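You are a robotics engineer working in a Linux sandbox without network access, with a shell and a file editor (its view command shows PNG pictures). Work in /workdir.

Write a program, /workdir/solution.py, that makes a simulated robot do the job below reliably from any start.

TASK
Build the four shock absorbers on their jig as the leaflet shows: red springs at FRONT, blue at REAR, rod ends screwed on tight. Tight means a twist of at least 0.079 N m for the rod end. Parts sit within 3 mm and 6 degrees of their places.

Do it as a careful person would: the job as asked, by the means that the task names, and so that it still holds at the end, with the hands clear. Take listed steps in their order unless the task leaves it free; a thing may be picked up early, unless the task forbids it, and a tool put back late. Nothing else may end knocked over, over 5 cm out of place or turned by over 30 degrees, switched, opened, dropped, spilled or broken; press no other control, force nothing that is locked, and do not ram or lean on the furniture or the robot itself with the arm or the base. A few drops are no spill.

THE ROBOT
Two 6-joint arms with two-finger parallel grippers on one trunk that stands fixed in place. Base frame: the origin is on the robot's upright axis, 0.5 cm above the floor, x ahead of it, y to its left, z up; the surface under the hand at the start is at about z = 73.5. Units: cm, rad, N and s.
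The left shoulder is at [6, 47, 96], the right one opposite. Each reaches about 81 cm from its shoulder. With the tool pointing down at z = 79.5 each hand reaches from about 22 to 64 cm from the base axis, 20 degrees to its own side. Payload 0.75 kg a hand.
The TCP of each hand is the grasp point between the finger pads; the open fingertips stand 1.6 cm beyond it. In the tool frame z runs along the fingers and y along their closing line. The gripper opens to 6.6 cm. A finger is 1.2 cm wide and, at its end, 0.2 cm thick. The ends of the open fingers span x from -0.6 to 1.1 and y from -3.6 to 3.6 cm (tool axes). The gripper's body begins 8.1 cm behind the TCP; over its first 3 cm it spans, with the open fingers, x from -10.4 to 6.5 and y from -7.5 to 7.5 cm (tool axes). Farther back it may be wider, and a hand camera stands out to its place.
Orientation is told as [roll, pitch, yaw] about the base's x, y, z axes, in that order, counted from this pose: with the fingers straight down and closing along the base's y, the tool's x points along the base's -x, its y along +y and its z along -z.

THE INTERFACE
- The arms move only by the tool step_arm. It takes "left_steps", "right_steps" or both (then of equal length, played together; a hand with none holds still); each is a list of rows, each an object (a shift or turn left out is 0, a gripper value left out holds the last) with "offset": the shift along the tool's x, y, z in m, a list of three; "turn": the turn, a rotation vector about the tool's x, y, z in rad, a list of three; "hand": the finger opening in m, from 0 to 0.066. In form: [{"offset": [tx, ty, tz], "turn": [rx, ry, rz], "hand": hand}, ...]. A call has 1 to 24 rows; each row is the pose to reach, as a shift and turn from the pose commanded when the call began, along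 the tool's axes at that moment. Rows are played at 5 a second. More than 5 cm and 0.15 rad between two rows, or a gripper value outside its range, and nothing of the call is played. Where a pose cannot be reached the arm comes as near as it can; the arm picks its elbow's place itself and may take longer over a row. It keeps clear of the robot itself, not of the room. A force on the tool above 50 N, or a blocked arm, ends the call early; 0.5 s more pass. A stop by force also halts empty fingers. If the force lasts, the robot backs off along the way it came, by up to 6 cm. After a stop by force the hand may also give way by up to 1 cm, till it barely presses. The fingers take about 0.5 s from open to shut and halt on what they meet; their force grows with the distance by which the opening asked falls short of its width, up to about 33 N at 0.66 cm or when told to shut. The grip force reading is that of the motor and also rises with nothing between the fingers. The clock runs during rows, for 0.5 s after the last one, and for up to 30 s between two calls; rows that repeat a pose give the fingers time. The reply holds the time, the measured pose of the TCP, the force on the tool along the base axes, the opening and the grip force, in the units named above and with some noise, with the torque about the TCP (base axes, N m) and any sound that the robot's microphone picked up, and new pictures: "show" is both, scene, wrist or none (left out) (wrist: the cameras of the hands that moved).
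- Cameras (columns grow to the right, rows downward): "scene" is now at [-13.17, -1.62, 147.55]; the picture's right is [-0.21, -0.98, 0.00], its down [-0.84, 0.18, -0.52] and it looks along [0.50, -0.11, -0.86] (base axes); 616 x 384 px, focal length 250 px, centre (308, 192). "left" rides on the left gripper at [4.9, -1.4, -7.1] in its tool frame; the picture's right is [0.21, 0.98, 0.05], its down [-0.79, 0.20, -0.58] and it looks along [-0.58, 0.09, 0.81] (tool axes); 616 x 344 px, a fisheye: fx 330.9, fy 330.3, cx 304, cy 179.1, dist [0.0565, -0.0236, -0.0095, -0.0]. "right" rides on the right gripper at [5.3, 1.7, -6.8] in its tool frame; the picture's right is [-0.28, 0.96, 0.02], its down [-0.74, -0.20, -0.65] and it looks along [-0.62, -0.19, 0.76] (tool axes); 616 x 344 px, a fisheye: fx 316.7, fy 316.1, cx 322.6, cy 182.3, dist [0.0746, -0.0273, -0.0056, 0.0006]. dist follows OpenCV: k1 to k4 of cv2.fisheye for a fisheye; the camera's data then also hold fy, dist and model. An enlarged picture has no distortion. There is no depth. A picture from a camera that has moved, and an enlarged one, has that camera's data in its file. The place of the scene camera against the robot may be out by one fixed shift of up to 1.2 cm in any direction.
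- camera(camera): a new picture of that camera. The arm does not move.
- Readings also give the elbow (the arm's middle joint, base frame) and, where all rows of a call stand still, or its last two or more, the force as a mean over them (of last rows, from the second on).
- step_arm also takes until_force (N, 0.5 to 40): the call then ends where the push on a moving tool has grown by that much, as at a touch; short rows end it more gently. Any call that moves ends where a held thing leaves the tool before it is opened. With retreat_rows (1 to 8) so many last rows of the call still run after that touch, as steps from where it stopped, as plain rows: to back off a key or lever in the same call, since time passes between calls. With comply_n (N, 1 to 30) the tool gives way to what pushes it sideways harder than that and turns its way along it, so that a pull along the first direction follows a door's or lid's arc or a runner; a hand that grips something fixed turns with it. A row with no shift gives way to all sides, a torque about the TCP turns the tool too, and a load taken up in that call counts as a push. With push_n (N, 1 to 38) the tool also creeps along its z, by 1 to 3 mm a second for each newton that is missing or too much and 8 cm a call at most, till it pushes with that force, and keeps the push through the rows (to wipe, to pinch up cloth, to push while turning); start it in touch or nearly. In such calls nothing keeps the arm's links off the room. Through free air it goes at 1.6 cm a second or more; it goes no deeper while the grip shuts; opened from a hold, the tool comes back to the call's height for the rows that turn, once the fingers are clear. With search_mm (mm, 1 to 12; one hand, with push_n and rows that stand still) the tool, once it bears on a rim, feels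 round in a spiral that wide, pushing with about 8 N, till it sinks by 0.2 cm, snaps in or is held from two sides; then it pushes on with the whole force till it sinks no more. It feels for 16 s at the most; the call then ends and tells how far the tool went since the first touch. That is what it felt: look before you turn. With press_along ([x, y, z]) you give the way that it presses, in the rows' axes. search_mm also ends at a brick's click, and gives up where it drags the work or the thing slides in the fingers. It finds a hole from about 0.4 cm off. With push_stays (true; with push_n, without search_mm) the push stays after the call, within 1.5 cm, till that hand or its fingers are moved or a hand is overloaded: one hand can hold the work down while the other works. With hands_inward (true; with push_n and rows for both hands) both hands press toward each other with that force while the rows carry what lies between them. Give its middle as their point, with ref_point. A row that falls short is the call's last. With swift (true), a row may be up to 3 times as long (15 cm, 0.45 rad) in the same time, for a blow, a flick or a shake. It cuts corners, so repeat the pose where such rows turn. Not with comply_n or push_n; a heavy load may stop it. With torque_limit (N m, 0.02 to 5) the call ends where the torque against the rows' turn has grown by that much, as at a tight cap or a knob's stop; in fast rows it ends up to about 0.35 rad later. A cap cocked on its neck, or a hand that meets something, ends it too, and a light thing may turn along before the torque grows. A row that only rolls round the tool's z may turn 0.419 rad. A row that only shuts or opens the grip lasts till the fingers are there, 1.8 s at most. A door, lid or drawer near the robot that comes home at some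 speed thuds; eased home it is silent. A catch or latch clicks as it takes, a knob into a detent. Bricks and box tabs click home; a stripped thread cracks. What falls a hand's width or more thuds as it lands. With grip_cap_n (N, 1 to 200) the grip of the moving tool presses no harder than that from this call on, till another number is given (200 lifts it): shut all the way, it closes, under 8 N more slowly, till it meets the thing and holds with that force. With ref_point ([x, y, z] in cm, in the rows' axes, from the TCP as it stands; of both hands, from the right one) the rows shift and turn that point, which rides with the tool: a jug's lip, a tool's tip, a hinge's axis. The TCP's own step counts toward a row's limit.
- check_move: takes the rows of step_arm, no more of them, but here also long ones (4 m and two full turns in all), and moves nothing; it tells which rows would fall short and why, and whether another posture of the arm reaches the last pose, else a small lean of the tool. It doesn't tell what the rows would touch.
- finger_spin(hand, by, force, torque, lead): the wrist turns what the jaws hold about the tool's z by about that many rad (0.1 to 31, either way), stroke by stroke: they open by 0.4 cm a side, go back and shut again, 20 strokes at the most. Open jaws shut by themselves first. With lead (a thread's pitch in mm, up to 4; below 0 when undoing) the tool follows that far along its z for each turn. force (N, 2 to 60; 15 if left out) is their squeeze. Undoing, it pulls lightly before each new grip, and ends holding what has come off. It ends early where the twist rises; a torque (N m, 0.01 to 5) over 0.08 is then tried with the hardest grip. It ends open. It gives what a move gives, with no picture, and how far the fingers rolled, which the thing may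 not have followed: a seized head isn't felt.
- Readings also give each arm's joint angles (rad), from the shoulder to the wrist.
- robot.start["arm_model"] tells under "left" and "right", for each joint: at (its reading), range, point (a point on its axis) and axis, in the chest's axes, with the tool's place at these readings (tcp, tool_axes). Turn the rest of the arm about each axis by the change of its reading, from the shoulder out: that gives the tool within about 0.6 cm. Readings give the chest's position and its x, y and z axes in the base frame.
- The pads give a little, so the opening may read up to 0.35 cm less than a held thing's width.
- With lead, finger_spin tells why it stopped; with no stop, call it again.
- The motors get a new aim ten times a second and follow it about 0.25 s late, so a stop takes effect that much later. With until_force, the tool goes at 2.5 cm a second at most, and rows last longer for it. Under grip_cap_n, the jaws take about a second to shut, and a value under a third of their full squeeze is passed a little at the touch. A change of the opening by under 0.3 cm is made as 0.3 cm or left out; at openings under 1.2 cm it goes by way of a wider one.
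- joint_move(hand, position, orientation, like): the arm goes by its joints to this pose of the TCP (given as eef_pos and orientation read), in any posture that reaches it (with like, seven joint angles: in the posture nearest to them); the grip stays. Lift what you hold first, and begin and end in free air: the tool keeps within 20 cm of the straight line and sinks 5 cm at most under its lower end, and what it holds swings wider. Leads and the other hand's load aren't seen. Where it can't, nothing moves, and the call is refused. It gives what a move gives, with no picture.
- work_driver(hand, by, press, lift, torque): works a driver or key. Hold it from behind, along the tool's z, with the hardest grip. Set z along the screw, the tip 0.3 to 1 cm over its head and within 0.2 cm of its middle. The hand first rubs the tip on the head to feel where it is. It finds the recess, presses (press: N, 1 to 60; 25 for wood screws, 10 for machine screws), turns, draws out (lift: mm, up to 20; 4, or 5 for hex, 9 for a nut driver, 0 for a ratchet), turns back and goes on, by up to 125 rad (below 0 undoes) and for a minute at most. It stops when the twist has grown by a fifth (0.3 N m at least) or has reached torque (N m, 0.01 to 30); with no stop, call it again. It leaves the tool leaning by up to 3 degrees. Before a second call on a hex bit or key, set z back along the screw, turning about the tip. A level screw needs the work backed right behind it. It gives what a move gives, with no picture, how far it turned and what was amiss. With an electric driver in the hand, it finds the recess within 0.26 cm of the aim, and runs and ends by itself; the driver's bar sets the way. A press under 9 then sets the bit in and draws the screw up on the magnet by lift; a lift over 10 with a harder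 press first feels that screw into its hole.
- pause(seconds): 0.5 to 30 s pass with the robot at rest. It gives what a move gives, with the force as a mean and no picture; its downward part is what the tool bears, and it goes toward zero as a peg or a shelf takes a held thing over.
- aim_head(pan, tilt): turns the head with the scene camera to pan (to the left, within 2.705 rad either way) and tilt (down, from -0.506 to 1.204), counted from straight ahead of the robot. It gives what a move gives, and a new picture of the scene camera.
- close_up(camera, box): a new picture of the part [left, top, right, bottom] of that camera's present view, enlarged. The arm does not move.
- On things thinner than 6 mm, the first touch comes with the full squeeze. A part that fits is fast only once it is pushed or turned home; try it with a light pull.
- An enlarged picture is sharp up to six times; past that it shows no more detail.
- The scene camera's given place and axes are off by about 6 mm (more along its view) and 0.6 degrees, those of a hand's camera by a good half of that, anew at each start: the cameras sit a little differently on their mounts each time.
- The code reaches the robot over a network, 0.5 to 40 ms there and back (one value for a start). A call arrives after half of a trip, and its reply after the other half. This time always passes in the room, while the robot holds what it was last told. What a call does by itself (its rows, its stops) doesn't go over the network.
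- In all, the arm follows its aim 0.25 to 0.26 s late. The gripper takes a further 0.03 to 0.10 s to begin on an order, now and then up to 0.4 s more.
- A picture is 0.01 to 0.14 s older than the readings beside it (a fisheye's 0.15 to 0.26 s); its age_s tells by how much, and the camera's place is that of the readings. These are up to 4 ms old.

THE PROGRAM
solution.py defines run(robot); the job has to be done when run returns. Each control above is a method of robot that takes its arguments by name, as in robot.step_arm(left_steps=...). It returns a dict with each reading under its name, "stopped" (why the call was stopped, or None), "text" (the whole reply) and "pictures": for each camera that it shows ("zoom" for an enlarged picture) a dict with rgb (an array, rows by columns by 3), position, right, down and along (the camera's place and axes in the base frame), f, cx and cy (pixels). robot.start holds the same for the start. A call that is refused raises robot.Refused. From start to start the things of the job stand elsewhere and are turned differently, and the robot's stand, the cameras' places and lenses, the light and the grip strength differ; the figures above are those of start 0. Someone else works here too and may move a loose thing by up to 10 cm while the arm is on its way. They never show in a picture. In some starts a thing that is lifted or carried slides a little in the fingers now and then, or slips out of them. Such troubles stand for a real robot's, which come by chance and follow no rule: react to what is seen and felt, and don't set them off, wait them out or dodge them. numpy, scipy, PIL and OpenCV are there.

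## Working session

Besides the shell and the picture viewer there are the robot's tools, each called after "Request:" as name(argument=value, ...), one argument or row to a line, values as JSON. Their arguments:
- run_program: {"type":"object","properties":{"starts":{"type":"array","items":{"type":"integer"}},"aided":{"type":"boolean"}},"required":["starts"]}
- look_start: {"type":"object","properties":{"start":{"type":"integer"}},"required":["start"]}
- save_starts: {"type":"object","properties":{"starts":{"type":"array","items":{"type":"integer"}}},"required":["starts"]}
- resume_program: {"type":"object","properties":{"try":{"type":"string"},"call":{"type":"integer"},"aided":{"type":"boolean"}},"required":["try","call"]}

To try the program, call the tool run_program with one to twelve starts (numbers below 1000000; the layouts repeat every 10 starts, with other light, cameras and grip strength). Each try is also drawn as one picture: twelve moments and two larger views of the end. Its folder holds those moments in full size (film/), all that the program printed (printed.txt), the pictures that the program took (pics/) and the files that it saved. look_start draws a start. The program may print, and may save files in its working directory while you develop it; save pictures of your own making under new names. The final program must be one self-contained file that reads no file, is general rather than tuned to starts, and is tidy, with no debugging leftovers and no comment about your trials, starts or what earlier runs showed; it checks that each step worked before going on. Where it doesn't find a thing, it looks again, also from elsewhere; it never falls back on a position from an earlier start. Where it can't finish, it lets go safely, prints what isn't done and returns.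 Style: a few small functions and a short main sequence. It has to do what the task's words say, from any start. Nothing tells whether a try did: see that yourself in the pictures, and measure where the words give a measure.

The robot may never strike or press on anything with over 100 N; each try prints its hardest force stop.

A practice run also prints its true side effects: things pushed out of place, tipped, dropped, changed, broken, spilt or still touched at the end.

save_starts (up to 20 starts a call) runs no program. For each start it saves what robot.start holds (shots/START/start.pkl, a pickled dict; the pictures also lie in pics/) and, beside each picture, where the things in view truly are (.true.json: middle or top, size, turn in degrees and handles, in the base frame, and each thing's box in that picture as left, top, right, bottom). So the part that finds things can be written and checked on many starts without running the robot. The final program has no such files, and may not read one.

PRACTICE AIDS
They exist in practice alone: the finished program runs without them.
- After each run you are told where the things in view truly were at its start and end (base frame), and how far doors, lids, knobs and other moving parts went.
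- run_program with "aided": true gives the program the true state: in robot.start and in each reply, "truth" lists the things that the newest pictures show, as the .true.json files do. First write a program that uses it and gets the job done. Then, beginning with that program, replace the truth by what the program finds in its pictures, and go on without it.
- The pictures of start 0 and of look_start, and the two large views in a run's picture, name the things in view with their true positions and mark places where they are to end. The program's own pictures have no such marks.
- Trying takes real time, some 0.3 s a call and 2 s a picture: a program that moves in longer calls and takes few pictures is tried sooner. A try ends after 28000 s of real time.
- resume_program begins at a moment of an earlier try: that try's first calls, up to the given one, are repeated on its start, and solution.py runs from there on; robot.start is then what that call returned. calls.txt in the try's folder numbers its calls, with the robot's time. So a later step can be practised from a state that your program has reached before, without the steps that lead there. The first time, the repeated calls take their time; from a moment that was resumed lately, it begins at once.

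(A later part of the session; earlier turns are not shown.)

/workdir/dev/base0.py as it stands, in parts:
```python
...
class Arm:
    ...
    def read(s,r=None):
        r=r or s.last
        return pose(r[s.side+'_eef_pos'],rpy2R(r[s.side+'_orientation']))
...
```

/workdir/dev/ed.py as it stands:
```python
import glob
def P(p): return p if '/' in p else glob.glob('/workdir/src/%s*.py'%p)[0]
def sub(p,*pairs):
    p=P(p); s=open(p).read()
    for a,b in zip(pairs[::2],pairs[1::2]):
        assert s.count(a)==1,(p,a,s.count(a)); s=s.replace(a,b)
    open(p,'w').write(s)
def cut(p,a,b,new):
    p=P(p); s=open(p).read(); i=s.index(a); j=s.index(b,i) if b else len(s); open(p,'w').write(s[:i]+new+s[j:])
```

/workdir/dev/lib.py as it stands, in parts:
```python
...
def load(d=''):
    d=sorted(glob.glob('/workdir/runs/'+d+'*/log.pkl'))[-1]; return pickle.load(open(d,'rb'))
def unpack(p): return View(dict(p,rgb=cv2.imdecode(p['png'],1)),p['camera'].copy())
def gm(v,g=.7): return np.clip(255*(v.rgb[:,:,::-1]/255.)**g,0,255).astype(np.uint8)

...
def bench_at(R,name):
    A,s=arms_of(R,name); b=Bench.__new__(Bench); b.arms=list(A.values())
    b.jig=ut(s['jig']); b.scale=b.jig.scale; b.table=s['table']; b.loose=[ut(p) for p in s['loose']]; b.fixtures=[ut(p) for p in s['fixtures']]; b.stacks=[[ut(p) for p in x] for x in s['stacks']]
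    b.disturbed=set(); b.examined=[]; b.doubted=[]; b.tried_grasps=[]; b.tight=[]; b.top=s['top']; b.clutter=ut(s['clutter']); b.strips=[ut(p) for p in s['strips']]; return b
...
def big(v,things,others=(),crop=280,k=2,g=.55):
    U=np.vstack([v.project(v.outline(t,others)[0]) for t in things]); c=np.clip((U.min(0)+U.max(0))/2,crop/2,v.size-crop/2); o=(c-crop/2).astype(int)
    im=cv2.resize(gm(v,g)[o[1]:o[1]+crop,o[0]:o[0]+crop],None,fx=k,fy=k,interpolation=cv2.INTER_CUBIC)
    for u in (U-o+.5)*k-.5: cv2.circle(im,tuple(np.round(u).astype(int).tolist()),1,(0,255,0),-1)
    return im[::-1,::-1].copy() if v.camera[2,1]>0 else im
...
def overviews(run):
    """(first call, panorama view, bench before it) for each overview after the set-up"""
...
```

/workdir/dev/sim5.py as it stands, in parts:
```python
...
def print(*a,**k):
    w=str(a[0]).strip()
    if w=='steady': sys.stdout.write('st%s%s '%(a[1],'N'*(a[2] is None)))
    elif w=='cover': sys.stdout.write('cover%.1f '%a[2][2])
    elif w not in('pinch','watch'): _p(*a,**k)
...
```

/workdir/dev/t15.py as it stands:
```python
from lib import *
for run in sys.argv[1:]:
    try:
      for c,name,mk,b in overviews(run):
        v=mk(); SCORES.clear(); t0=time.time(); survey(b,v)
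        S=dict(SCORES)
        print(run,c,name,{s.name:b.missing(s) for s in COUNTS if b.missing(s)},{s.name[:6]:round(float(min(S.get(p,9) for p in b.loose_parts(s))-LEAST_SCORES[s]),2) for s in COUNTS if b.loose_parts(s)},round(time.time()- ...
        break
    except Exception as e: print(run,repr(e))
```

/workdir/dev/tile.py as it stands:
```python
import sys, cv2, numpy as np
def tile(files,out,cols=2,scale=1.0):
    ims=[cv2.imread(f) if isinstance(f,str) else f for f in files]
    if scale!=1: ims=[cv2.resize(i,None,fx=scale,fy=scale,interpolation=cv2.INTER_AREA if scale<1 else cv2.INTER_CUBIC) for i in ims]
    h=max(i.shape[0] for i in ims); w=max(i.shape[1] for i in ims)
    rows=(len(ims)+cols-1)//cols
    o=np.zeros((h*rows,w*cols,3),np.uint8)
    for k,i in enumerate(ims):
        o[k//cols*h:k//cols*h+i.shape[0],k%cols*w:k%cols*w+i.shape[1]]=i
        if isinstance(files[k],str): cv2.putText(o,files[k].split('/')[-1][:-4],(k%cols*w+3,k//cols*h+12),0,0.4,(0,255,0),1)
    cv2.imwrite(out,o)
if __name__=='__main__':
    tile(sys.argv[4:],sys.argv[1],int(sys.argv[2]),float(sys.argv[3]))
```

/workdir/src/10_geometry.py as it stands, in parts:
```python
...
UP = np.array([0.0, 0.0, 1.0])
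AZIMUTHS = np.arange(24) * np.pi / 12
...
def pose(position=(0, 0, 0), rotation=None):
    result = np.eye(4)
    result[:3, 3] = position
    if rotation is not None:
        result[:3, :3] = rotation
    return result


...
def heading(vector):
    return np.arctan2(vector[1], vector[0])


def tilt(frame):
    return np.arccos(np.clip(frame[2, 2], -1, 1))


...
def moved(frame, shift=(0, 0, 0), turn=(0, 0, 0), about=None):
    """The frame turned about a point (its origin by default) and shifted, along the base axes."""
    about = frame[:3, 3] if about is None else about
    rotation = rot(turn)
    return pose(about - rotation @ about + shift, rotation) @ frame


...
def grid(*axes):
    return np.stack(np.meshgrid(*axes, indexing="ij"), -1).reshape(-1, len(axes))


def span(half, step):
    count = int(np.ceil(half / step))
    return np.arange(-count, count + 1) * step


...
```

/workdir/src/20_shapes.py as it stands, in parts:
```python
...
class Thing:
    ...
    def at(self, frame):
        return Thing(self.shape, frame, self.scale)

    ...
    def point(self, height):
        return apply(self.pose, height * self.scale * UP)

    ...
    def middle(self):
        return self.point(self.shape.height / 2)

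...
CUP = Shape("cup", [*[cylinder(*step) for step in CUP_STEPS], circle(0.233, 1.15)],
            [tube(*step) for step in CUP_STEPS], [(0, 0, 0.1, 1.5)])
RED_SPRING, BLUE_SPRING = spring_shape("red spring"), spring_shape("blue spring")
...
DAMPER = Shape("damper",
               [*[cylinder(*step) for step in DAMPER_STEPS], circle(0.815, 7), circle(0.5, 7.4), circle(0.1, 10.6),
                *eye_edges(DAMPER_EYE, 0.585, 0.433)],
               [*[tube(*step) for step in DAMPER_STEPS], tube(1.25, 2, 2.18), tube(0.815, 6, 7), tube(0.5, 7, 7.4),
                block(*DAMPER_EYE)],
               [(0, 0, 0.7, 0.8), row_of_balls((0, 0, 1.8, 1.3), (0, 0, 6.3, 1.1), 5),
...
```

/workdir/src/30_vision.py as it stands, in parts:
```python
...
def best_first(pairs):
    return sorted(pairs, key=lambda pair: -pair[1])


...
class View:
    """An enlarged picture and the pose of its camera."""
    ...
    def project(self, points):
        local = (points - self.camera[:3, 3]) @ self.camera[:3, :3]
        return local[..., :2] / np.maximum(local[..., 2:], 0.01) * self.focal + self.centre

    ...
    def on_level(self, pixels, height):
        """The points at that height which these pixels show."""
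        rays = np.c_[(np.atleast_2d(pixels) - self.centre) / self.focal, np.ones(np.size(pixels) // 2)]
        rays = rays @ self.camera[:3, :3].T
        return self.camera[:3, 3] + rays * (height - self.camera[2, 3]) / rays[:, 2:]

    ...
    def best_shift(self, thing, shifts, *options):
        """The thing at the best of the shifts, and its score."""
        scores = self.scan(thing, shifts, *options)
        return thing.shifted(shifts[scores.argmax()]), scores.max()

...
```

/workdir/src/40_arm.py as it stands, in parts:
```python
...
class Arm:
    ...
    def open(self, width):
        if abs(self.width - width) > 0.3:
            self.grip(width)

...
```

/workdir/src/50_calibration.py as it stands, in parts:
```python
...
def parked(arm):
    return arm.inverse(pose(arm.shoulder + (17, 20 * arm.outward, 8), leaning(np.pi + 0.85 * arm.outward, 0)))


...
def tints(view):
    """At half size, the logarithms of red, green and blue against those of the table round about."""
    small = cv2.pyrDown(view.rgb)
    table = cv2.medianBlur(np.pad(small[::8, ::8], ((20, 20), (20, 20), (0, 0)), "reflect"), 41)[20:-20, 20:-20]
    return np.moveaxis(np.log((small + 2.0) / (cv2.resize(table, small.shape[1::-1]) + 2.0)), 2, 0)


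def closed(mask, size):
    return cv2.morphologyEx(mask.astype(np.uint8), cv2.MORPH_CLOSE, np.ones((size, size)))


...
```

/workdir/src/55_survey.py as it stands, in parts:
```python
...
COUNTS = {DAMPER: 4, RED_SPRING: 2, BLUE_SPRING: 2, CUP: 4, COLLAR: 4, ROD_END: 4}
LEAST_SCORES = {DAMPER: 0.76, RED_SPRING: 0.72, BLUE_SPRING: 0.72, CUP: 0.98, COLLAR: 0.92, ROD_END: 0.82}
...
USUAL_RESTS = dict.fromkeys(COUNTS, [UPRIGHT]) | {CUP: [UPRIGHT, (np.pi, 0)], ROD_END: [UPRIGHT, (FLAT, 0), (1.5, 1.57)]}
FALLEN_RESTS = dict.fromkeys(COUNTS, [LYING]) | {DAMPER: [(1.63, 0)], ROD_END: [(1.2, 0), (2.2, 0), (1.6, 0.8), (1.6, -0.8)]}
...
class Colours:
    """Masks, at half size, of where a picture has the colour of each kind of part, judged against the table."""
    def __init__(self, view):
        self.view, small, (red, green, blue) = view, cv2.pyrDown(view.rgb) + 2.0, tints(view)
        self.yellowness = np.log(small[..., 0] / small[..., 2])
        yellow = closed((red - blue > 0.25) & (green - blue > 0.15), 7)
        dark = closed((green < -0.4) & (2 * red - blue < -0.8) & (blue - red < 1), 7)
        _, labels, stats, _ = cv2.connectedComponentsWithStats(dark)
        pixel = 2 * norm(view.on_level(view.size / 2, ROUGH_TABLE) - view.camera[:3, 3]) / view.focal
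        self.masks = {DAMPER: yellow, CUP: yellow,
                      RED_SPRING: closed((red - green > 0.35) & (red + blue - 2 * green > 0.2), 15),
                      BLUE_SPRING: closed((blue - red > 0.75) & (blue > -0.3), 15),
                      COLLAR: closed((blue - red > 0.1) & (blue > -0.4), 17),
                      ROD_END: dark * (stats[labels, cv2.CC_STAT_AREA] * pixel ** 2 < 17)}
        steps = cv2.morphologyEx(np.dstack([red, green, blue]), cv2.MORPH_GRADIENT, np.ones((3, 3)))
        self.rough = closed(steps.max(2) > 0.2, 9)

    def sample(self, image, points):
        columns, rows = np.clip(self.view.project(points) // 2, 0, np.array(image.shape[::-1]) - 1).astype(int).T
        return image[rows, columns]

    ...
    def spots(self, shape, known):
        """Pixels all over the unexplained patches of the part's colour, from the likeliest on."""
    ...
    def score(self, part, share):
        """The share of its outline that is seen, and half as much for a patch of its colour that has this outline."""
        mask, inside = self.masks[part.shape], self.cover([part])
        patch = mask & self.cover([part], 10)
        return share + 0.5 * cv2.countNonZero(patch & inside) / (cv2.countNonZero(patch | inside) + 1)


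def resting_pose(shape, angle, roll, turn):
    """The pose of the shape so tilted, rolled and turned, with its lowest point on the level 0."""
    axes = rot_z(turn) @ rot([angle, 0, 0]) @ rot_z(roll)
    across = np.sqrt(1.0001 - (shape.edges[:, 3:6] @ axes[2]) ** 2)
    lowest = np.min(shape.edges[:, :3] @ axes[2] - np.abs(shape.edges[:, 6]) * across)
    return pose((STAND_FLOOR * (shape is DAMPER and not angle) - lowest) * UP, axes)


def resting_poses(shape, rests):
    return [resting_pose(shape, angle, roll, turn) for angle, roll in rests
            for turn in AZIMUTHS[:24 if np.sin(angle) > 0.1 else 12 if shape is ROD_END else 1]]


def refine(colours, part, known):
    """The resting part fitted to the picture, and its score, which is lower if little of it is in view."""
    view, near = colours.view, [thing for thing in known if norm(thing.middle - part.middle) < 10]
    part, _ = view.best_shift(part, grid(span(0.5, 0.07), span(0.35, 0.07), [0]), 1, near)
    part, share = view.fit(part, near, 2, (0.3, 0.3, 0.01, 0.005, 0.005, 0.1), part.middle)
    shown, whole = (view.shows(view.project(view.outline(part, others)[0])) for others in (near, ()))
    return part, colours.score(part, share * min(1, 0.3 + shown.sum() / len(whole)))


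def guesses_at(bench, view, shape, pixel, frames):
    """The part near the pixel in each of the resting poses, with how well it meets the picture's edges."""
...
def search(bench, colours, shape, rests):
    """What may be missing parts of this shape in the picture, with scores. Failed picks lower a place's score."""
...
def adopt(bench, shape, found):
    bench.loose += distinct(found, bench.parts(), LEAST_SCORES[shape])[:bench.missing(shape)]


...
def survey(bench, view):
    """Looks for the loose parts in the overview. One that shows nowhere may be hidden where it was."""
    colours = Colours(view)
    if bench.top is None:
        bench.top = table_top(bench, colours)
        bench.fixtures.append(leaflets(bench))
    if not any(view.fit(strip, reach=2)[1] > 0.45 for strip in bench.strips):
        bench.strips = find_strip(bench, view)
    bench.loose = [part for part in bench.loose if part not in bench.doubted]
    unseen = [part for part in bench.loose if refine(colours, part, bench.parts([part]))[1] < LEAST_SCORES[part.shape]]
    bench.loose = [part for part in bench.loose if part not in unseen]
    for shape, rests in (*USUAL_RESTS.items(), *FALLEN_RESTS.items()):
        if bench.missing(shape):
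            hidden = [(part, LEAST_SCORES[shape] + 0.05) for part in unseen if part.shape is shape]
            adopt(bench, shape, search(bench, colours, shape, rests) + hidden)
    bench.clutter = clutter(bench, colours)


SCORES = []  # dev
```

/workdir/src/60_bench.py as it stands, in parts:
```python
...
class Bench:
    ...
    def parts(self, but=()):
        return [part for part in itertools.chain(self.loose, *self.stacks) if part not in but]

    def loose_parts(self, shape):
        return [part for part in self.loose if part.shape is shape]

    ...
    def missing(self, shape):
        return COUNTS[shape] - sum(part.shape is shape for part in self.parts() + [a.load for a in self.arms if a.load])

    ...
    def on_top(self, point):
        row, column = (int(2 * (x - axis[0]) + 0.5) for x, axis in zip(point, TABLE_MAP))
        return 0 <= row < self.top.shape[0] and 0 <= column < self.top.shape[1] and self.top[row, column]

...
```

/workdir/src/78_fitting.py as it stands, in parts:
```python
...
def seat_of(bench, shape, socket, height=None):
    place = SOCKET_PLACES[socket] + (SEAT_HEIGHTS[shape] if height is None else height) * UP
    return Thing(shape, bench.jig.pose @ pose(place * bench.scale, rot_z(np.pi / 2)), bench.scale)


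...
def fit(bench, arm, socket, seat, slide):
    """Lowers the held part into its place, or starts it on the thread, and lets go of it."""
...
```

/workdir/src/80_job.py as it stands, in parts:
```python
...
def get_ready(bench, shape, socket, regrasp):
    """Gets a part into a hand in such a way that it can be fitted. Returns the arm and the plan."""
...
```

View /workdir/runs/054_start12/film.png

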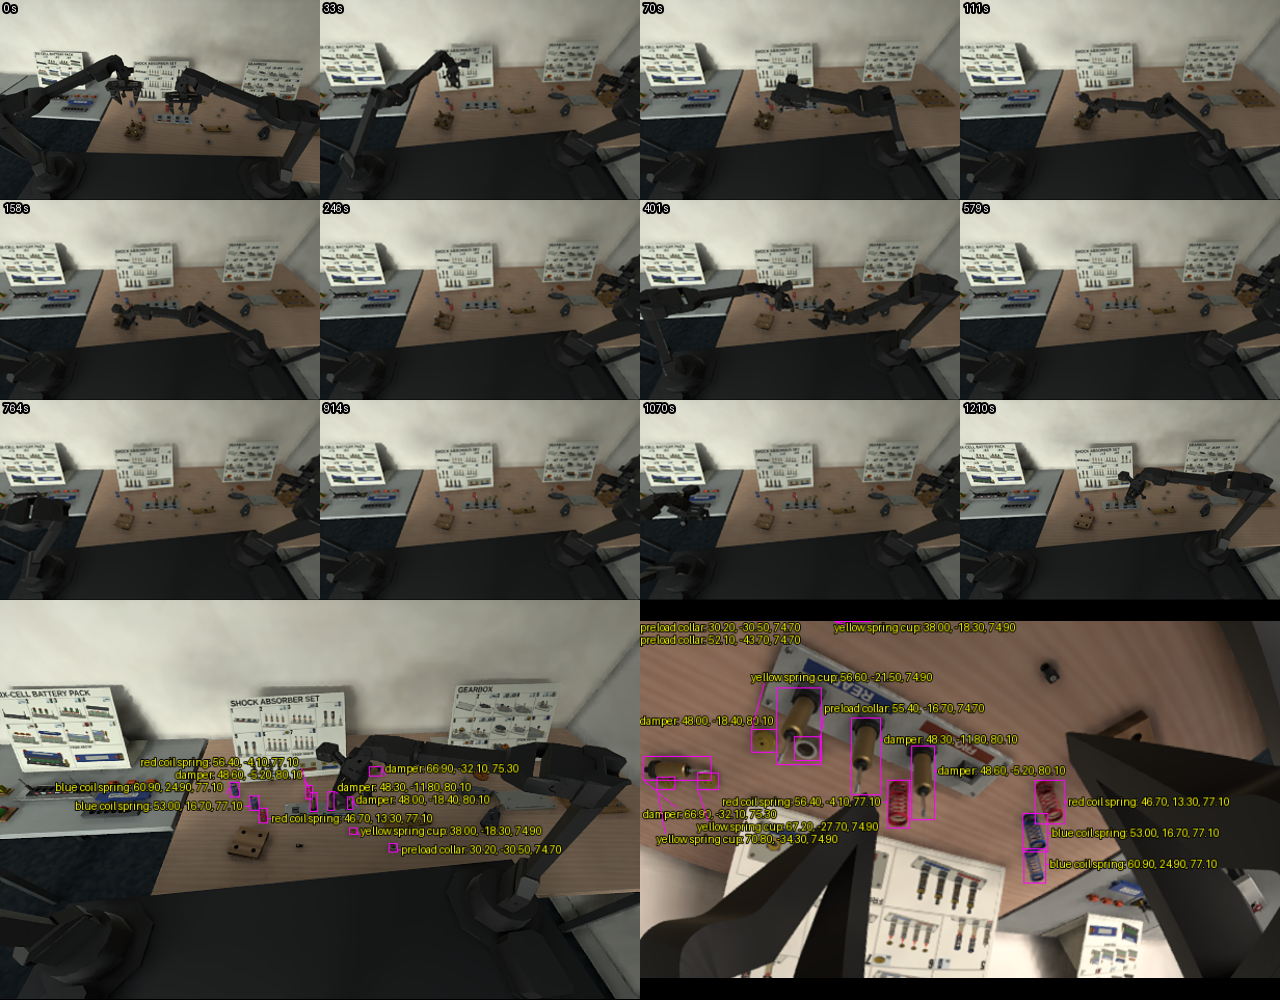

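```bash
cd /workdir/dev; cat > t16.py <<'EOF'
from lib import *
seen=pickle.load(open('/workdir/runs/053_start12/seen.pkl','rb'))
T=[t for n,c,tr in seen if n>149 for t in tr if t['name']=='damper' and t['centre'][0]>60][:1]; print(T)
ims=[]
for c,name,mk,b in overviews('053_start12'):
    if c<149: continue
    v=mk(); SCORES.clear(); b.stacks[3].clear(); survey(b,v); col=Colours(v)
    print([(p.middle.round(1),round(np.degrees(tilt(p.pose))),round(s,2)) for p,s in SCORES if p.shape is DAMPER])
    best=[]
    pix=v.project(np.array([66.9,-32.1,75.3]))
    print([ (p-pix).round() for p in col.spots(DAMPER,b.parts()) if norm(p-pix)<100], [i for i,p in enumerate(col.spots(DAMPER,b.parts())) if norm(p-pix)<100])
    g=best_first(guesses_at(b,v,DAMPER,pix,[resting_pose(DAMPER,a,r,t) for a in (1.57,1.63,1.69) for r in (0,1.57) for t in np.arange(0,6.28,.1)]))
    for p,s in g[:4]:
        q,sc=refine(col,p,b.parts()); print(p.middle,np.degrees(tilt(p.pose)),np.degrees(heading(p.pose[:,2])),s,sc,col.score(q,0)); ims.append(big(v,[q],crop=240,k=2))
    ims.append(cv2.resize(gm(v,.55)[int(pix[1])-120:int(pix[1])+120,int(pix[0])-120:int(pix[0])+120],None,fx=2,fy=2,interpolation=cv2.INTER_CUBIC))
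    break
tile(ims,'a.png',3)
EOF
export OMP_NUM_THREADS=1 OPENBLAS_NUM_THREADS=1; timeout 200 python3 t16.py
```

```text
[{'name': 'damper', 'centre': [66.9, -32.1, 75.3], 'size': [2.5, 2.5, 10.0], 'yaw': 18.0, 'tilt': 94, 'foot_top_z': [73.3, 77.4]}]
[(array([32.4, 20. , 80. ]), 0, np.float64(0.56)), (array([ 64. , -32.1,  80. ]), 1, np.float64(0.56)), (array([ 36.5, -42.6,  80.9]), 0, np.float64(0.48)), (array([29.8, 14.5, 80. ]), 0, np.float64(0.44)), (array([35.1, 12.4, 80. ]), 1, np.float64(0.41)), (array([ 54.2, -73.2,  80. ]), 1, np.float64(0.39)), (array([ 34.2, -37.5,  81. ]), 1, np.float64(0.39)), (array([44.3, -5.5, 80.6]), 1, np.float64(0.38)), (array([26.9, 39.8, 80. ]), 0, np.float64(0.34)), (array([ 32.4, -28.6,  80.9]), 0, np.float64(0.3)), (array([44.1,  3.9, 80.6]), 1, np.float64(0.26)), (array([ 36.7, -26.6,  80.9]), 0, np.float64(0.23)), (array([ 14.3, -66.5,  80. ]), 0, np.float64(0.19)), (array([16.4, 41.9, 80. ]), 1, np.float64(0.19)), (array([ 17.6, -61.7,  80. ]), 0, np.float64(0.19)), (array([ 13.5, -48.9,  80. ]), 1, np.float64(0.17)), (array([32., 44., 80.]), 0, np.float64(0.17)), (array([19.8, 41.2, 80. ]), 0, np.float64(0.17)), (array([18.3, 36.5, 80. ]), 0, np.float64(0.12)), (array([18.2, 38.5, 80. ]), 0, np.float64(0.11)), (array([18.2, 31.4, 80. ]), 0, np.float64(0.1)), (array([17.2, 20.8, 80. ]), 0, np.float64(0.08)), (array([17.3, 23.7, 80. ]), 0, np.float64(0.07)), (array([ 22. , -37.1,  80. ]), 0, np.float64(0.07)), (array([27.1, 31. , 80. ]), 0, np.float64(0.03)), (array([ 66.8, -32.8,  75.5]), 93, np.float64(0.66)), (array([ 60.4, -77.7,  75.5]), 94, np.float64(0.58)), (array([ 38. , -33.6,  76.4]), 93, np.float64(0.55)), (array([ 37.4, -42.8,  76.4]), 94, np.float64(0.54)), (array([31.8, 18.9, 75.5]), 94, np.float64(0.48)), (array([45.1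,  0.9, 76. ]), 94, np.float64(0.47)), (array([42.7, 13.6, 75.5]), 94, np.float64(0.44)), (array([35.7, 18.9, 75.5]), 93, np.float64(0.41)), (array([26.7, 43.5, 75.5]), 93, np.float64(0.4)), (array([22.9, 42.6, 75.5]), 94, np.float64(0.4)), (array([ 19.9, -69.1,  75.5]), 93, np.float64(0.38)), (array([34.8, 23.2, 75.5]), 94, np.float64(0.38)), (array([22.8, 31.5, 75.5]), 93, np.float64(0.36)), (array([ 56.3, -73.9,  75.5]), 94, np.float64(0.35)), (array([44.7, -9.2, 76. ]), 93, np.float64(0.34)), (array([ 19.3, -65.8,  75.5]), 94, np.float64(0.29)), (array([49.6, -2.7, 76. ]), 93, np.float64(0.23)), (array([20.8, 45.8, 75.5]), 94, np.float64(0.22)), (array([29.8, 45.4, 75.5]), 94, np.float64(0.21)), (array([21. , 33.2, 75.5]), 93, np.float64(0.17)), (array([20.9, 23.6, 75.5]), 94, np.float64(0.14)), (array([32.3, 42.1, 75.5]), 94, np.float64(0.14))]
[array([ 26., -27.])] [3]
[ 66.708 -32.805  75.482] 93.39212060632418 110.53522829578813 0.5291382 0.8192596501908429 0.16812227074235808
[ 66.516 -32.73   75.665] 89.95437383553924 116.26480624709637 0.5247429 0.83749953998336 0.17113494191242182
[ 66.71  -32.806  75.48 ] 93.39212060632418 110.53522829578813 0.5218696 0.8390088013046938 0.1681146828844483
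[ 66.516 -32.781  75.541] 96.82986737710912 110.53522829578813 0.50596434 0.7401341674111023 0.16666666666666666
```

View /workdir/dev/a.png

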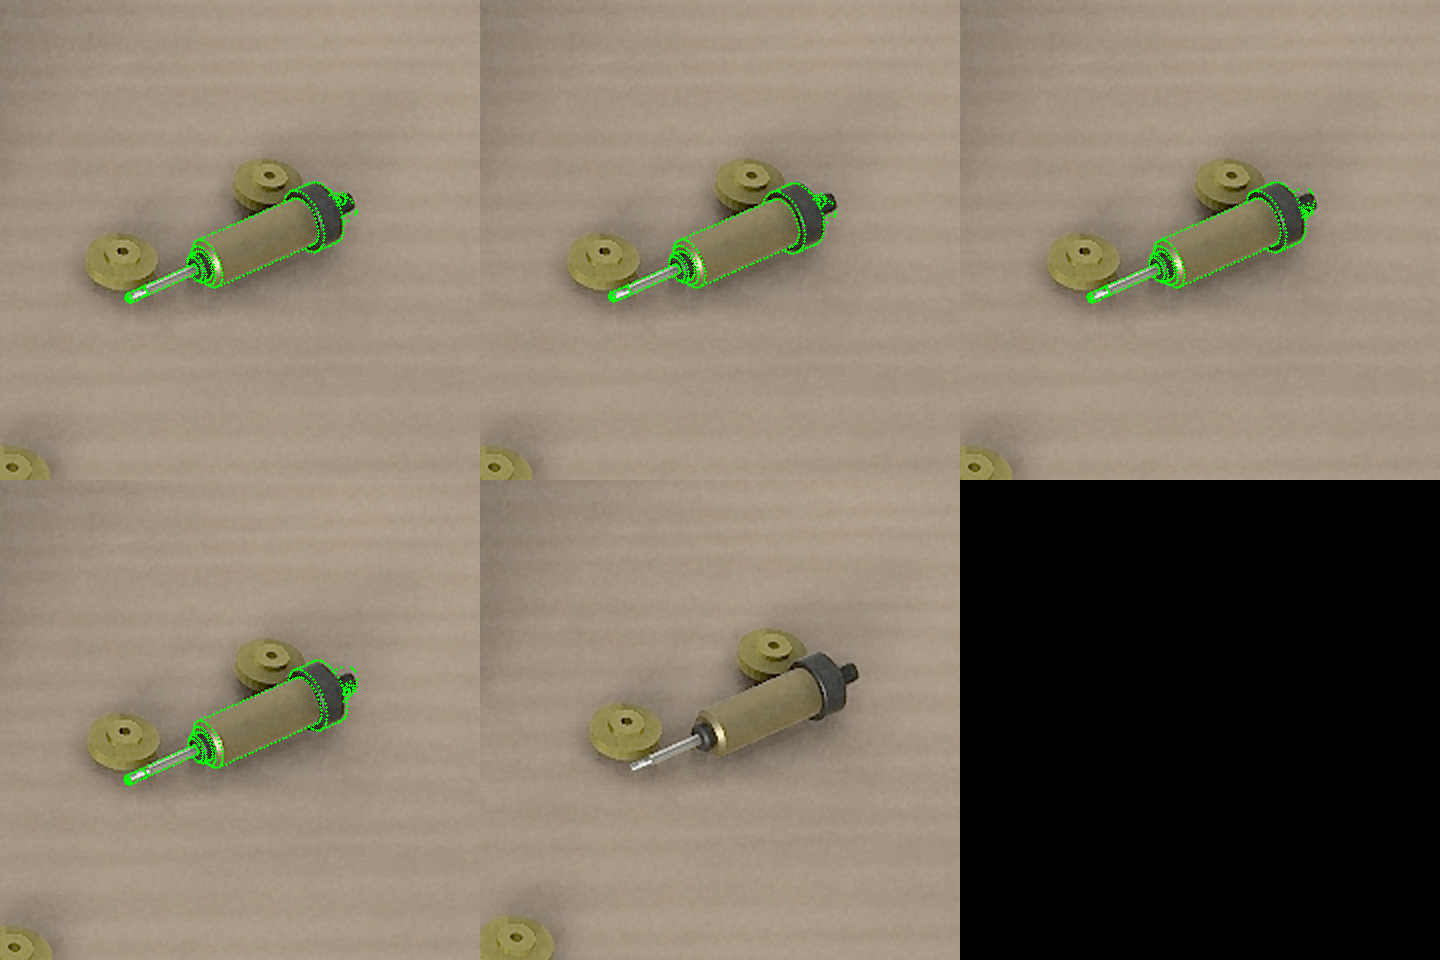

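```bash
cd /workdir/dev; python3 - <<'EOF'
from ed import *
sub('55','''    part, _ = view.best_shift(part, grid(span(0.5, 0.07), span(0.35, 0.07), [0]), 1, near)
''','''    steps = span(part.shape.height * np.sin(tilt(part.pose)) // 3, 1)  # a long part's turn has to be found finely
    turned = [part.at(moved(part.pose, turn=step * AZIMUTHS[1] / len(steps) * UP, about=part.middle)) for step in steps]
    shifts = grid(span(0.5, 0.07), span(0.35, 0.07), [0])
    part, _ = best_first(view.best_shift(guess, shifts, 1, near) for guess in turned)[0]
''')
EOF
cat sim.py | head -80
cat > t16.py <<'EOF'
from lib import *
for c,name,mk,b in overviews('053_start12'):
    if c<149: continue
    v=mk(); SCORES.clear(); b.stacks[3].clear(); t0=time.time(); survey(b,v); print(time.time()-t0)
    print([(p.middle.round(1),round(np.degrees(tilt(p.pose))),round(s,2)) for p,s in SCORES if p.shape is DAMPER and s>.55])
    print({s.name:b.missing(s) for s in COUNTS})
    break
EOF
export OMP_NUM_THREADS=1 OPENBLAS_NUM_THREADS=1; timeout 200 python3 t16.py
```

```text
# offline kinematic run of the planner: sim.py layout...
exec(open("/workdir/dev/lib.py").read())
import traceback
class S: n=0; clock=0
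SPY=S()
def rec(*a,**k): pass
class Fake:
    class Refused(Exception): pass
    def __init__(s,k): s.start=pickle.load(open('/workdir/shots/%d/start.pkl'%k,'rb'))
def mj(s,q,h=0): SPY.clock+=1+1.5*np.abs(q-s.posture).max(); s.reading=q-s.offsets
def fo(s,tools,free=True,**o):
    for t in tools:
        q=s.inverse(t,s.posture)
        if q is None: raise Setback('cannot reach')
        s.reading=q-s.offsets
    SPY.clock+=.2*len(tools)+.9
def gr(s,w,**o): s.width=w or 1.5; s.squeezing=w==0; SPY.clock+=1.2
Arm.move_joints=mj; Arm.follow=fo; Arm.grip=gr; Arm.rest=lambda s:None
def sight(arm,thing,*a,**k): return thing
Arm.twist=0
def inspect_load(a): pass
def mark(*a): pass
def examine(b,p): return p
def check_seat(*a): pass
def sight_eye(*a): pass
def stroke(arm,tool,axis,*a):
    turn_about(arm,tool,axis,STROKE,.3); return True
def find_miss(b,arm,socket,h,g): return arm.held.point(0)-seat_of(b,DAMPER,socket,h).pose[:3,3],2
rng=np.random.default_rng(0)
def read_eye(bench,arm):
    bench.go(arm, offers(bench, arm)[0][1]); other=bench.other(arm)
    bench.watch(other, arm.held.point(1), (heading(other.shoulder - arm.held.middle), 0.0, 21), [arm.posture])
    arm.load=arm.load.at(spun(arm.load.pose,rng.uniform(0,7)))
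def bench_of(s):
    b=world(s); b.disturbed=set(); b.examined=[]; b.doubted=[]; b.tried_grasps=[]; b.tight=[]; b.fixtures.append(ROBOT_DECK); r=Fake(20+s); b.arms=[Arm(r,k) for k in ('left','right')]
    for a in b.arms: a.offsets=rng.normal(size=6)*[.005,.004,.004,.05,.05,.05]; a.reading=parked(a)-a.offsets
    return b
def print(*a,**k):
    t=' '.join(map(str,a)); w=t.split()
    if w[0]=='take': t='%s%s/%d'%(w[1][0].upper(),a[4],a[3][1])
    elif w[0] in('fetch','hand'): t=w[0][0]+w[-1]
    elif w[0]=='forward': t='fw %s%s%s'%(a[1][:4],a[2][:2].round(),a[3].round(1))
    elif w[0]=='tight': t='T%d'%round(a[1])
    elif w[0]=='plan': t='p'+w[3]
    elif w[0]=='put': t='put%s'%a[2][:2].round()
    elif w[0] in('peck','down') or t[0]=='(': return
    sys.stdout.write(t+' '); sys.stdout.flush()
if __name__=='__main__':
  for s in map(int,sys.argv[1:]):
    b=bench_of(s); t0=time.time(); SPY.clock=0; print('\n=====',s)
    for shapes in ([DAMPER]*4,[COLLAR]*4,[RED_SPRING]*2+[BLUE_SPRING]*2,[CUP]*4,[ROD_END]*4):
        print('\n'+shapes[0].name)
        for k in ((1,0,2,3) if shapes[0] is RED_SPRING else (1,2,0,3)):
            try:
                if shapes[k] is DAMPER: bring_forward(b)
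                arm,plan=get_ready(b,shapes[k],k,False); fit(b,arm,k,*plan)
                if shapes[k] is ROD_END: tighten(b,k)
            except Setback as e:
                print('FAIL',str(e)[:40],traceback.extract_tb(e.__traceback__)[2:][:1][0].name if len(traceback.extract_tb(e.__traceback__))>2 else '')
                for a in b.arms: a.load=None; a.reading=parked(a)-a.offsets
                b.stacks[k].append(seat_of(b,shapes[k],k))
            print('|')
        for a in b.arms: b.park(a)
    print('t',round(SPY.clock),'cpu',round(time.time()-t0))
28.700763940811157
[(array([32.4, 20. , 80. ]), 0, np.float64(0.56)), (array([ 64. , -32.1,  80. ]), 1, np.float64(0.56)), (array([ 39.7, -33.2,  76.4]), 94, np.float64(0.6)), (array([ 67.1, -32.7,  75.5]), 94, np.float64(0.58)), (array([ 58.6, -79.6,  75.5]), 94, np.float64(0.57))]
{'damper': 1, 'red spring': 0, 'blue spring': 0, 'cup': 0, 'collar': 0, 'rod end': 0}
```

```bash
cd /workdir/dev; cat > t16.py <<'EOF'
from lib import *
for c,name,mk,b in overviews('053_start12'):
    if c<149: continue
    v=mk(); SCORES.clear(); b.stacks[3].clear(); b.loose=[p for p in b.loose if p.shape is not CUP]; col=Colours(v); adopt(b,CUP,search(b,col,CUP,USUAL_RESTS[CUP]))
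    print([p.middle for p in b.loose_parts(CUP)])
    pix=v.project(np.array([66.7,-32.8,75.5])); S=[p for p in col.spots(DAMPER,b.parts()) if norm(p-pix)<100]; print(pix,S)
    for px in S:
      g=best_first(guesses_at(b,v,DAMPER,px,resting_poses(DAMPER,FALLEN_RESTS[DAMPER])))
      for p,s in g[:7]:
        q,sc=refine(col,p,b.parts()); print(p.middle,np.degrees(heading(p.pose[:,2])),s,q.middle,np.degrees(heading(q.pose[:,2])),sc)
    o=(pix/2).astype(int); m=col.masks[DAMPER][o[1]-60:o[1]+60,o[0]-60:o[0]+60]; cv2.imwrite('a.png',cv2.resize(m*255,None,fx=4,fy=4))
    break
EOF
export OMP_NUM_THREADS=1 OPENBLAS_NUM_THREADS=1; timeout 200 python3 t16.py
```

```text
[array([ 37.989, -18.816,  74.976]), array([ 56.572, -22.214,  74.976]), array([ 67.042, -28.491,  74.976])]
[1528.405  226.188] [array([1544,  208])]
[ 66.756 -32.793  75.482] 105.00000000000001 0.47088858 [ 66.695 -32.833  75.481] 112.26513765873467 0.8322445059218848
[ 66.756 -32.663  75.482] 119.99999999999999 0.4357615 [ 66.692 -32.829  75.481] 112.27720254367462 0.8343178019341736
[ 67.536 -32.403  75.482] 134.99999999999997 0.3827617 [ 67.194 -32.395  75.482] 131.68765704722776 0.5772532673895681
[ 67.406 -34.483  75.482] -60.00000000000001 0.37140977 [ 67.325 -34.269  75.481] -59.33675867338345 0.6527843238728942
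[ 68.836 -30.973  75.482] -45.00000000000001 0.33815077 [ 68.367 -30.886  75.483] -48.60204757658644 0.45168348550768384
[ 67.276 -34.353  75.482] -75.0 0.31114584 [ 67.339 -34.263  75.482] -65.79612139428845 0.5798400169375805
[ 66.496 -33.183  75.482] 90.0 0.3038265 [ 66.374 -32.724  75.481] 100.16116738773036 0.5355422073173317
```

```bash
cd /workdir/dev; python3 - <<'EOF'
from ed import *
sub('55','''    for shape, rests in (*USUAL_RESTS.items(), *FALLEN_RESTS.items()):
        if bench.missing(shape):
            hidden = [(part, LEAST_SCORES[shape] + 0.05) for part in unseen if part.shape is shape]
            adopt(bench, shape, search(bench, colours, shape, rests) + hidden)
''','''    for shape, rests in itertools.product(COUNTS, (USUAL_RESTS, FALLEN_RESTS)):
        if bench.missing(shape):
            hidden = [(part, LEAST_SCORES[shape] + 0.05) for part in unseen if part.shape is shape]
            adopt(bench, shape, search(bench, colours, shape, rests[shape]) + hidden)
''')
EOF
sed -n 3,27p ../runs/052_start66/log.txt | cut -c1-170
cat > t16.py <<'EOF'
import builtins
exec(open('sim.py').read().split("if __name__")[0])
for c,name,mk,b in overviews('053_start12'):
    if c<149: continue
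    v=mk(); SCORES.clear(); b.stacks[3].clear(); t0=time.time(); survey(b,v); print(time.time()-t0)
    print([(p.middle.round(1),round(np.degrees(tilt(p.pose))),round(s,2)) for p,s in SCORES if p.shape is DAMPER and s>.55])
    print({s.name:b.missing(s) for s in COUNTS})
    b.loose=[p for p in b.loose if p.shape is not DAMPER or tilt(p.pose)>1]
    for k in 0,1: b.stacks[k].append(seat_of(b,DAMPER,k))
    for a in b.arms: a.reading=parked(a)-a.offsets
    arm,plan=get_ready(b,DAMPER,3,False); fit(b,arm,3,*plan)
    break
EOF
export OMP_NUM_THREADS=1 OPENBLAS_NUM_THREADS=1; timeout 200 python3 t16.py & timeout 200 python3 t15.py 052_start66; wait
```

```text
strip [ 52.03 -17.01  73.73] [0.65 0.64 0.48 0.53 0.55 0.48 0.32 0.63]
forward blue spring [66.45  7.48 76.48] [5.04 0.36 0.36]
take left blue spring [135.  54.] 5.3 [66.67  7.58 76.34] off [ 0.22  0.1  -0.14] miss [ 0.03  0.05 -0.03] 2.29 q2 0.73 82
  load moved [ 0.2  -0.14  0.02] 2.0 0.64 84
put down left [34.    0.   73.73] [ 0.09 -0.13 -0.21] 93
forward cup [60.91  5.99 74.27] [ inf 0.83 0.83]
take left cup [172.  40.] 0.55 [61.17  6.13 74.17] off [ 0.26  0.14 -0.09] miss [ 0.07 -0.02 -0.02] 2.48 q2 0.61 103
put down left [30.    4.   73.73] [ 0.07 -0.11 -0.17] 115
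forward cup [62.23 -7.53 74.27] [3.65 0.14 0.14]
take right cup [210.  37.] 0.55 [62.31 -7.55 74.14] off [ 0.08 -0.02 -0.13] miss [-0.08 -0.01  0.01] 2.48 q2 0.73 127
put down right [30.   -4.   73.73] [-0.02  0.06  0.03] 138
fetch damper 1.25
take left damper [90. 34.] 5.6 [48.94 35.93 79.25] off [ 0.15 -0.05 -0.05] miss [ 0.01  0.01 -0.02] 1.74 q2 1.53 150
  eye 30.0 0.75 162
  plan left 1 0.12 1.03
-- ready damper 1 call 162 t 228
  eye -0.0 0.84 167
    r [0.01 0.07 1.52] 0.86 0.66 [ 0. -0.]    l [-0.2   0.11  1.66] 0.71 0.87 [0. 0.]  => [-0.03  0.03  1.53] err [0.04 0.05 0.  ] 170
    r [-0.04 -0.05  0.24] 0.83 0.63 [0. 0.]    l [-0.03 -0.07  0.23] 0.71 0.81 [0. 0.]  => [-0.05 -0.06  0.24] err [0.08 0.07 0.02] 174
  peck [-0.01  0.03 -0.76]
    r [-0.09 -0.09 -0.73] 0.66 0.61 [-0.  0.]    l [-0.02  0.01 -0.77] 0.7 0.85 [-0.  0.]  => [-0.02  0.01 -0.76] err [0.09 0.09 0.03] 177
  down 0 [-0.02  0.04  0.01]
seat damper 1 [-0.04  0.03  0.02] 0.64 0.64 181
-- damper 2 try 0 call 181 t 249
fetch damper 2.1
strip [ 52.029 -17.005  73.726] [0.646 0.635 0.547 0.63  0.326 0.403 0.509 0.289]
052_start66 62 damper 1 try 0 {} {'damper': 0.05, 'red sp': 0.13, 'blue s': 0.29, 'cup': 0.27, 'collar': 0.29, 'rod en': 0.3} 24
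31.06319260597229 [(array([32.4, 20. , 80. ]), 0, np.float64(0.56)), (array([ 64. , -32.1,  80. ]), 1, np.float64(0.56)), (array([ 66.7, -32.8,  75.5]), 93, np.float64(0.83)), (array([ 39.7, -33.2,  76.4]), 94, np.float64(0.6)), (array([ 58.6, -79.6,  75.5]), 94, np.float64(0.57))] {'damper': 0, 'red spring': 0, 'blue spring': 0, 'cup': 0, 'collar': 0, 'rod end': 0} f1.96 R2.9/54 p0.12 
```

```bash
cd /workdir/dev; cat > t17.py <<'EOF'
from lib import *
for c,name,mk,b in overviews('052_start66'):
    v=mk(); SCORES.clear(); survey(b,v)
    for sh in DAMPER,RED_SPRING: print([(p.middle.round(1),round(np.degrees(tilt(p.pose))),round(s,2)) for p,s in SCORES if p.shape is sh and s>.55])
    tile([big(v,b.loose_parts(DAMPER),crop=400,k=2),big(v,b.loose_parts(DAMPER)[-1:],crop=400,k=2)],'a.png',2)
    R,_=load('052_start66'); b=bench_at(R,'ready damper 1'); print([p.middle for p in b.loose_parts(DAMPER)+b.loose_parts(RED_SPRING)])
    break
EOF
export OMP_NUM_THREADS=1 OPENBLAS_NUM_THREADS=1; timeout 200 python3 t17.py
```

```text
strip [ 52.029 -17.005  73.726] [0.646 0.635 0.547 0.63  0.326 0.403 0.509 0.289]
[(array([48.8, 36. , 79.3]), 0, np.float64(0.96)), (array([49. , 27.4, 79.3]), 0, np.float64(0.88)), (array([44.7, 31.6, 79.3]), 0, np.float64(0.86)), (array([59.2,  5.8, 79.3]), 1, np.float64(0.63)), (array([41.2, 29.8, 79.3]), 1, np.float64(0.61)), (array([57. , 33.8, 74.8]), 93, np.float64(0.81)), (array([64.3,  6.5, 74.8]), 93, np.float64(0.63)), (array([ 67.9, -69.9,  74.8]), 93, np.float64(0.58))]
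[(array([65.5, 21.1, 76.5]), 0, np.float64(1.02)), (array([62.2, 37.3, 74.9]), 90, np.float64(0.85))]
[array([49.036, 27.442, 79.305]), array([44.671, 31.594, 79.305]), array([65.477, 21.102, 76.483]), array([59.848, 35.919, 76.484])]
```

View /workdir/dev/a.png

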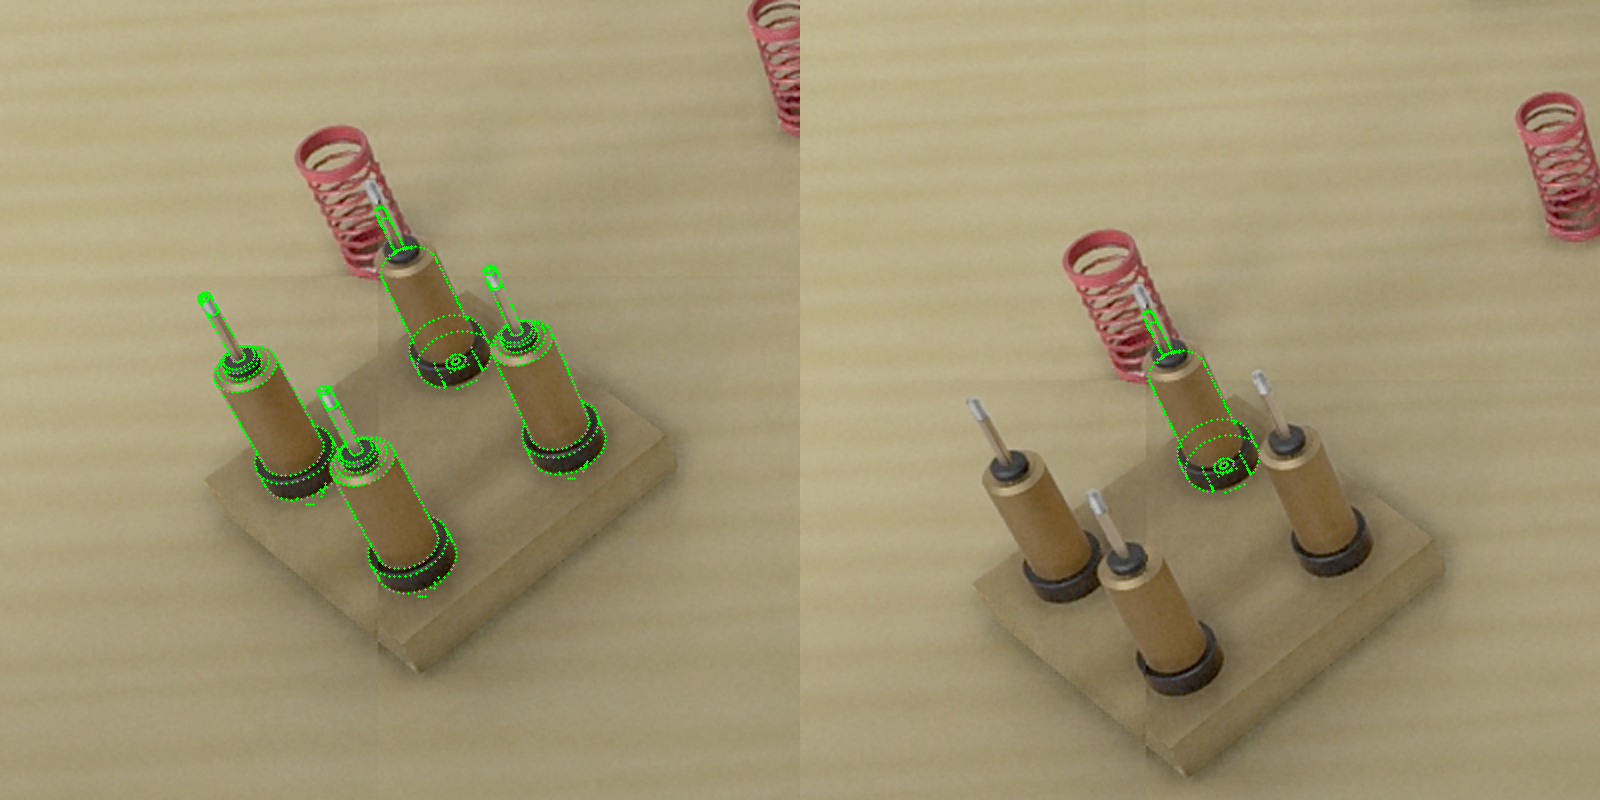

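```bash
cd /workdir/dev; cat > t18.py <<'EOF'
from lib import *
import os
runs=[os.path.basename(d) for d in sorted(glob.glob('/workdir/runs/05[123]*')) if os.path.exists(d+'/log.pkl')]
out=[]
for run in runs[int(sys.argv[1])::2]:
  try:
    R,_=load(run)
    for c,name,mk,b in overviews(run):
        v=mk(); col=Colours(v); r,g,bl=tints(v)
        m=[x for x in R if x['tag']=='mark' and x['name'].startswith('ready damper')][0]; b2=bench_at([m],m['name'])
        P=np.array([p.point(h) for p in b2.loose_parts(DAMPER) for h in (4.2,5,5.6)])
        print(run,len(P)//3,np.median(col.sample(r-bl,P)).round(2),np.median(col.sample(g-bl,P)).round(2),np.median(col.sample(g,P)).round(2),col.sample(col.masks[DAMPER],P).mean().round(2),flush=True)
        cv2.imwrite('ov_%s.png'%run,v.rgb); pickle.dump((dict(f=v.focal,cx=v.centre[0],cy=v.centre[1],camera=v.camera),[x for x in R if x['tag']=='mark'][0],m),open('ov_%s.pkl'%run,'wb'))
        break
  except Exception as e: print(run,repr(e))
EOF
export OMP_NUM_THREADS=1 OPENBLAS_NUM_THREADS=1; timeout 300 python3 t18.py 0 >o1.txt & timeout 300 python3 t18.py 1 > o2.txt; wait; sort o1.txt o2.txt
```

```text
051_start52 3 1.15 0.89 -0.86 1.0
051_start54 3 0.72 0.5 -0.72 1.0
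051_start56 3 1.69 1.52 -0.64 1.0
051_start57 3 0.46 0.31 -0.81 0.89
051_start58 3 0.82 0.76 -0.7 1.0
051_start59 3 0.7 0.53 -0.74 1.0
051_start61 3 0.76 0.68 -0.64 1.0
052_start62 3 0.77 0.44 -0.73 1.0
052_start63 3 0.68 0.49 -0.73 0.89
052_start64 3 0.74 0.52 -0.76 1.0
052_start65 3 0.55 0.5 -0.88 1.0
052_start66 2 0.67 0.41 -0.78 1.0
052_start68 3 0.84 0.74 -0.71 1.0
052_start69 3 1.06 0.87 -0.91 1.0
052_start70 3 0.79 0.69 -0.73 1.0
052_start71 3 0.96 0.77 -0.7 1.0
053_start11 3 0.49 0.3 -0.51 1.0
053_start12 3 0.55 0.48 -0.54 1.0
053_start17 3 0.88 0.73 -0.66 1.0
053_start47 3 0.57 0.3 -0.74 1.0
053_start52 3 0.98 0.73 -0.82 1.0
053_start57 3 0.46 0.31 -0.81 0.89
053_start61 3 0.76 0.68 -0.64 1.0
053_start67 3 0.86 0.76 -0.51 1.0
053_start7 3 0.63 0.48 -0.42 1.0
```

```bash
cd /workdir/dev; python3 - <<'EOF'
from ed import *
sub('55','''        yellow = closed((red - blue > 0.25) & (green - blue > 0.15), 7)
''','''        yellow = (red - blue > 0.25) & (green - blue > 0.15)
''','''{DAMPER: yellow, CUP: yellow,''','''{DAMPER: closed(yellow & (green < -0.2), 7), CUP: closed(yellow, 7),''')
EOF
cat >> lib.py <<'EOF'
def first_views(part=0,parts=1):
    for f in sorted(glob.glob('/workdir/dev/ov_*.pkl'))[part::parts]:
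        p,m0,m1=pickle.load(open(f,'rb')); yield f[16:-4],View(dict(p,rgb=cv2.imread(f[:-4]+'.png')),p['camera']),bench_at([m0],m0['name']),bench_at([m1],m1['name'])
EOF
cat > t19.py <<'EOF'
from lib import *
for run,v,b,b2 in first_views(int(sys.argv[1]),2):
    b.top=b2.top; b.strips=b2.strips; col=Colours(v); SCORES.clear(); t0=time.time()
    f=search(b,col,DAMPER,USUAL_RESTS[DAMPER]); S=[p for p in col.spots(DAMPER,[]) if b.on_top(v.on_level(p,b.table+2)[0]+(7,0,0)) or b.on_top(v.on_level(p,b.table+2)[0])]
    print(run,np.array([s for p,s in SCORES[:6]]).round(2),[int(np.argmax(norm(S-v.project(p.middle),axis=1)<35)) for p,s in SCORES[:4]],len(S),round(time.time()-t0))
    if run=='052_start66': cv2.imwrite('a.png',np.vstack([col.masks[DAMPER],col.masks[CUP]])*255)
EOF
export OMP_NUM_THREADS=1 OPENBLAS_NUM_THREADS=1; timeout 300 python3 t19.py 0 >o1.txt & timeout 300 python3 t19.py 1 > o2.txt; wait; sort o1.txt o2.txt
```

```text
051_start52 [1.08 1.02 0.95 0.9  0.42 0.41] [4, 7, 5, 11] 20 1
051_start54 [1.12 1.08 1.06 1.04 0.5  0.38] [7, 12, 9, 16] 26 2
051_start56 [1.04 1.01 0.99 0.97 0.53 0.45] [7, 6, 17, 15] 29 2
051_start57 [0.95 0.91 0.87 0.86 0.55 0.53] [4, 5, 6, 10] 20 2
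051_start58 [0.91 0.91 0.89 0.87 0.5  0.48] [5, 13, 4, 14] 27 3
051_start59 [1.05 0.97 0.96 0.92 0.46 0.45] [6, 5, 4, 7] 18 1
051_start61 [0.98 0.95 0.92 0.9  0.75 0.75] [10, 21, 11, 19] 24 2
052_start62 [0.98 0.97 0.96 0.89 0.52 0.38] [3, 5, 4, 12] 23 1
052_start63 [1.03 0.96 0.93 0.93 0.56 0.51] [4, 7, 9, 13] 23 1
052_start64 [1.05 1.03 1.03 0.99 0.57 0.42] [10, 6, 5, 7] 20 1
052_start65 [0.95 0.9  0.89 0.87 0.45 0.44] [6, 12, 14, 16] 24 2
052_start66 [0.96 0.88 0.86 0.63 0.61 0.54] [4, 7, 8, 2] 11 1
052_start68 [0.95 0.95 0.94 0.93 0.44 0.42] [0, 12, 3, 5] 18 2
052_start69 [1.1  1.07 1.04 0.98 0.73 0.7 ] [9, 6, 18, 17] 32 2
052_start70 [1.02 1.01 1.   0.94 0.77 0.76] [9, 17, 8, 28] 43 3
052_start71 [1.01 1.   0.99 0.97 0.37 0.37] [5, 4, 17, 12] 19 2
053_start11 [0.92 0.86 0.84 0.84 0.44 0.42] [5, 1, 2, 4] 10 1
053_start12 [1.07 0.98 0.98 0.89 0.55 0.47] [5, 9, 8, 16] 27 2
053_start17 [0.97 0.97 0.97 0.91 0.74 0.67] [9, 20, 18, 25] 27 2
053_start47 [0.98 0.97 0.94 0.92 0.41 0.37] [4, 5, 7, 6] 18 1
053_start52 [1.05 1.01 0.96 0.9  0.53 0.42] [4, 8, 5, 11] 19 1
053_start57 [0.96 0.9  0.87 0.86 0.55 0.54] [4, 5, 6, 10] 20 2
053_start61 [0.97 0.95 0.91 0.9  0.75 0.74] [10, 20, 11, 19] 25 2
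053_start67 [0.9  0.89 0.89 0.85 0.63 0.56] [20, 8, 9, 17] 24 2
053_start7 [0.98 0.98 0.95 0.93 0.39 0.34] [6, 7, 5, 4] 11 1
```

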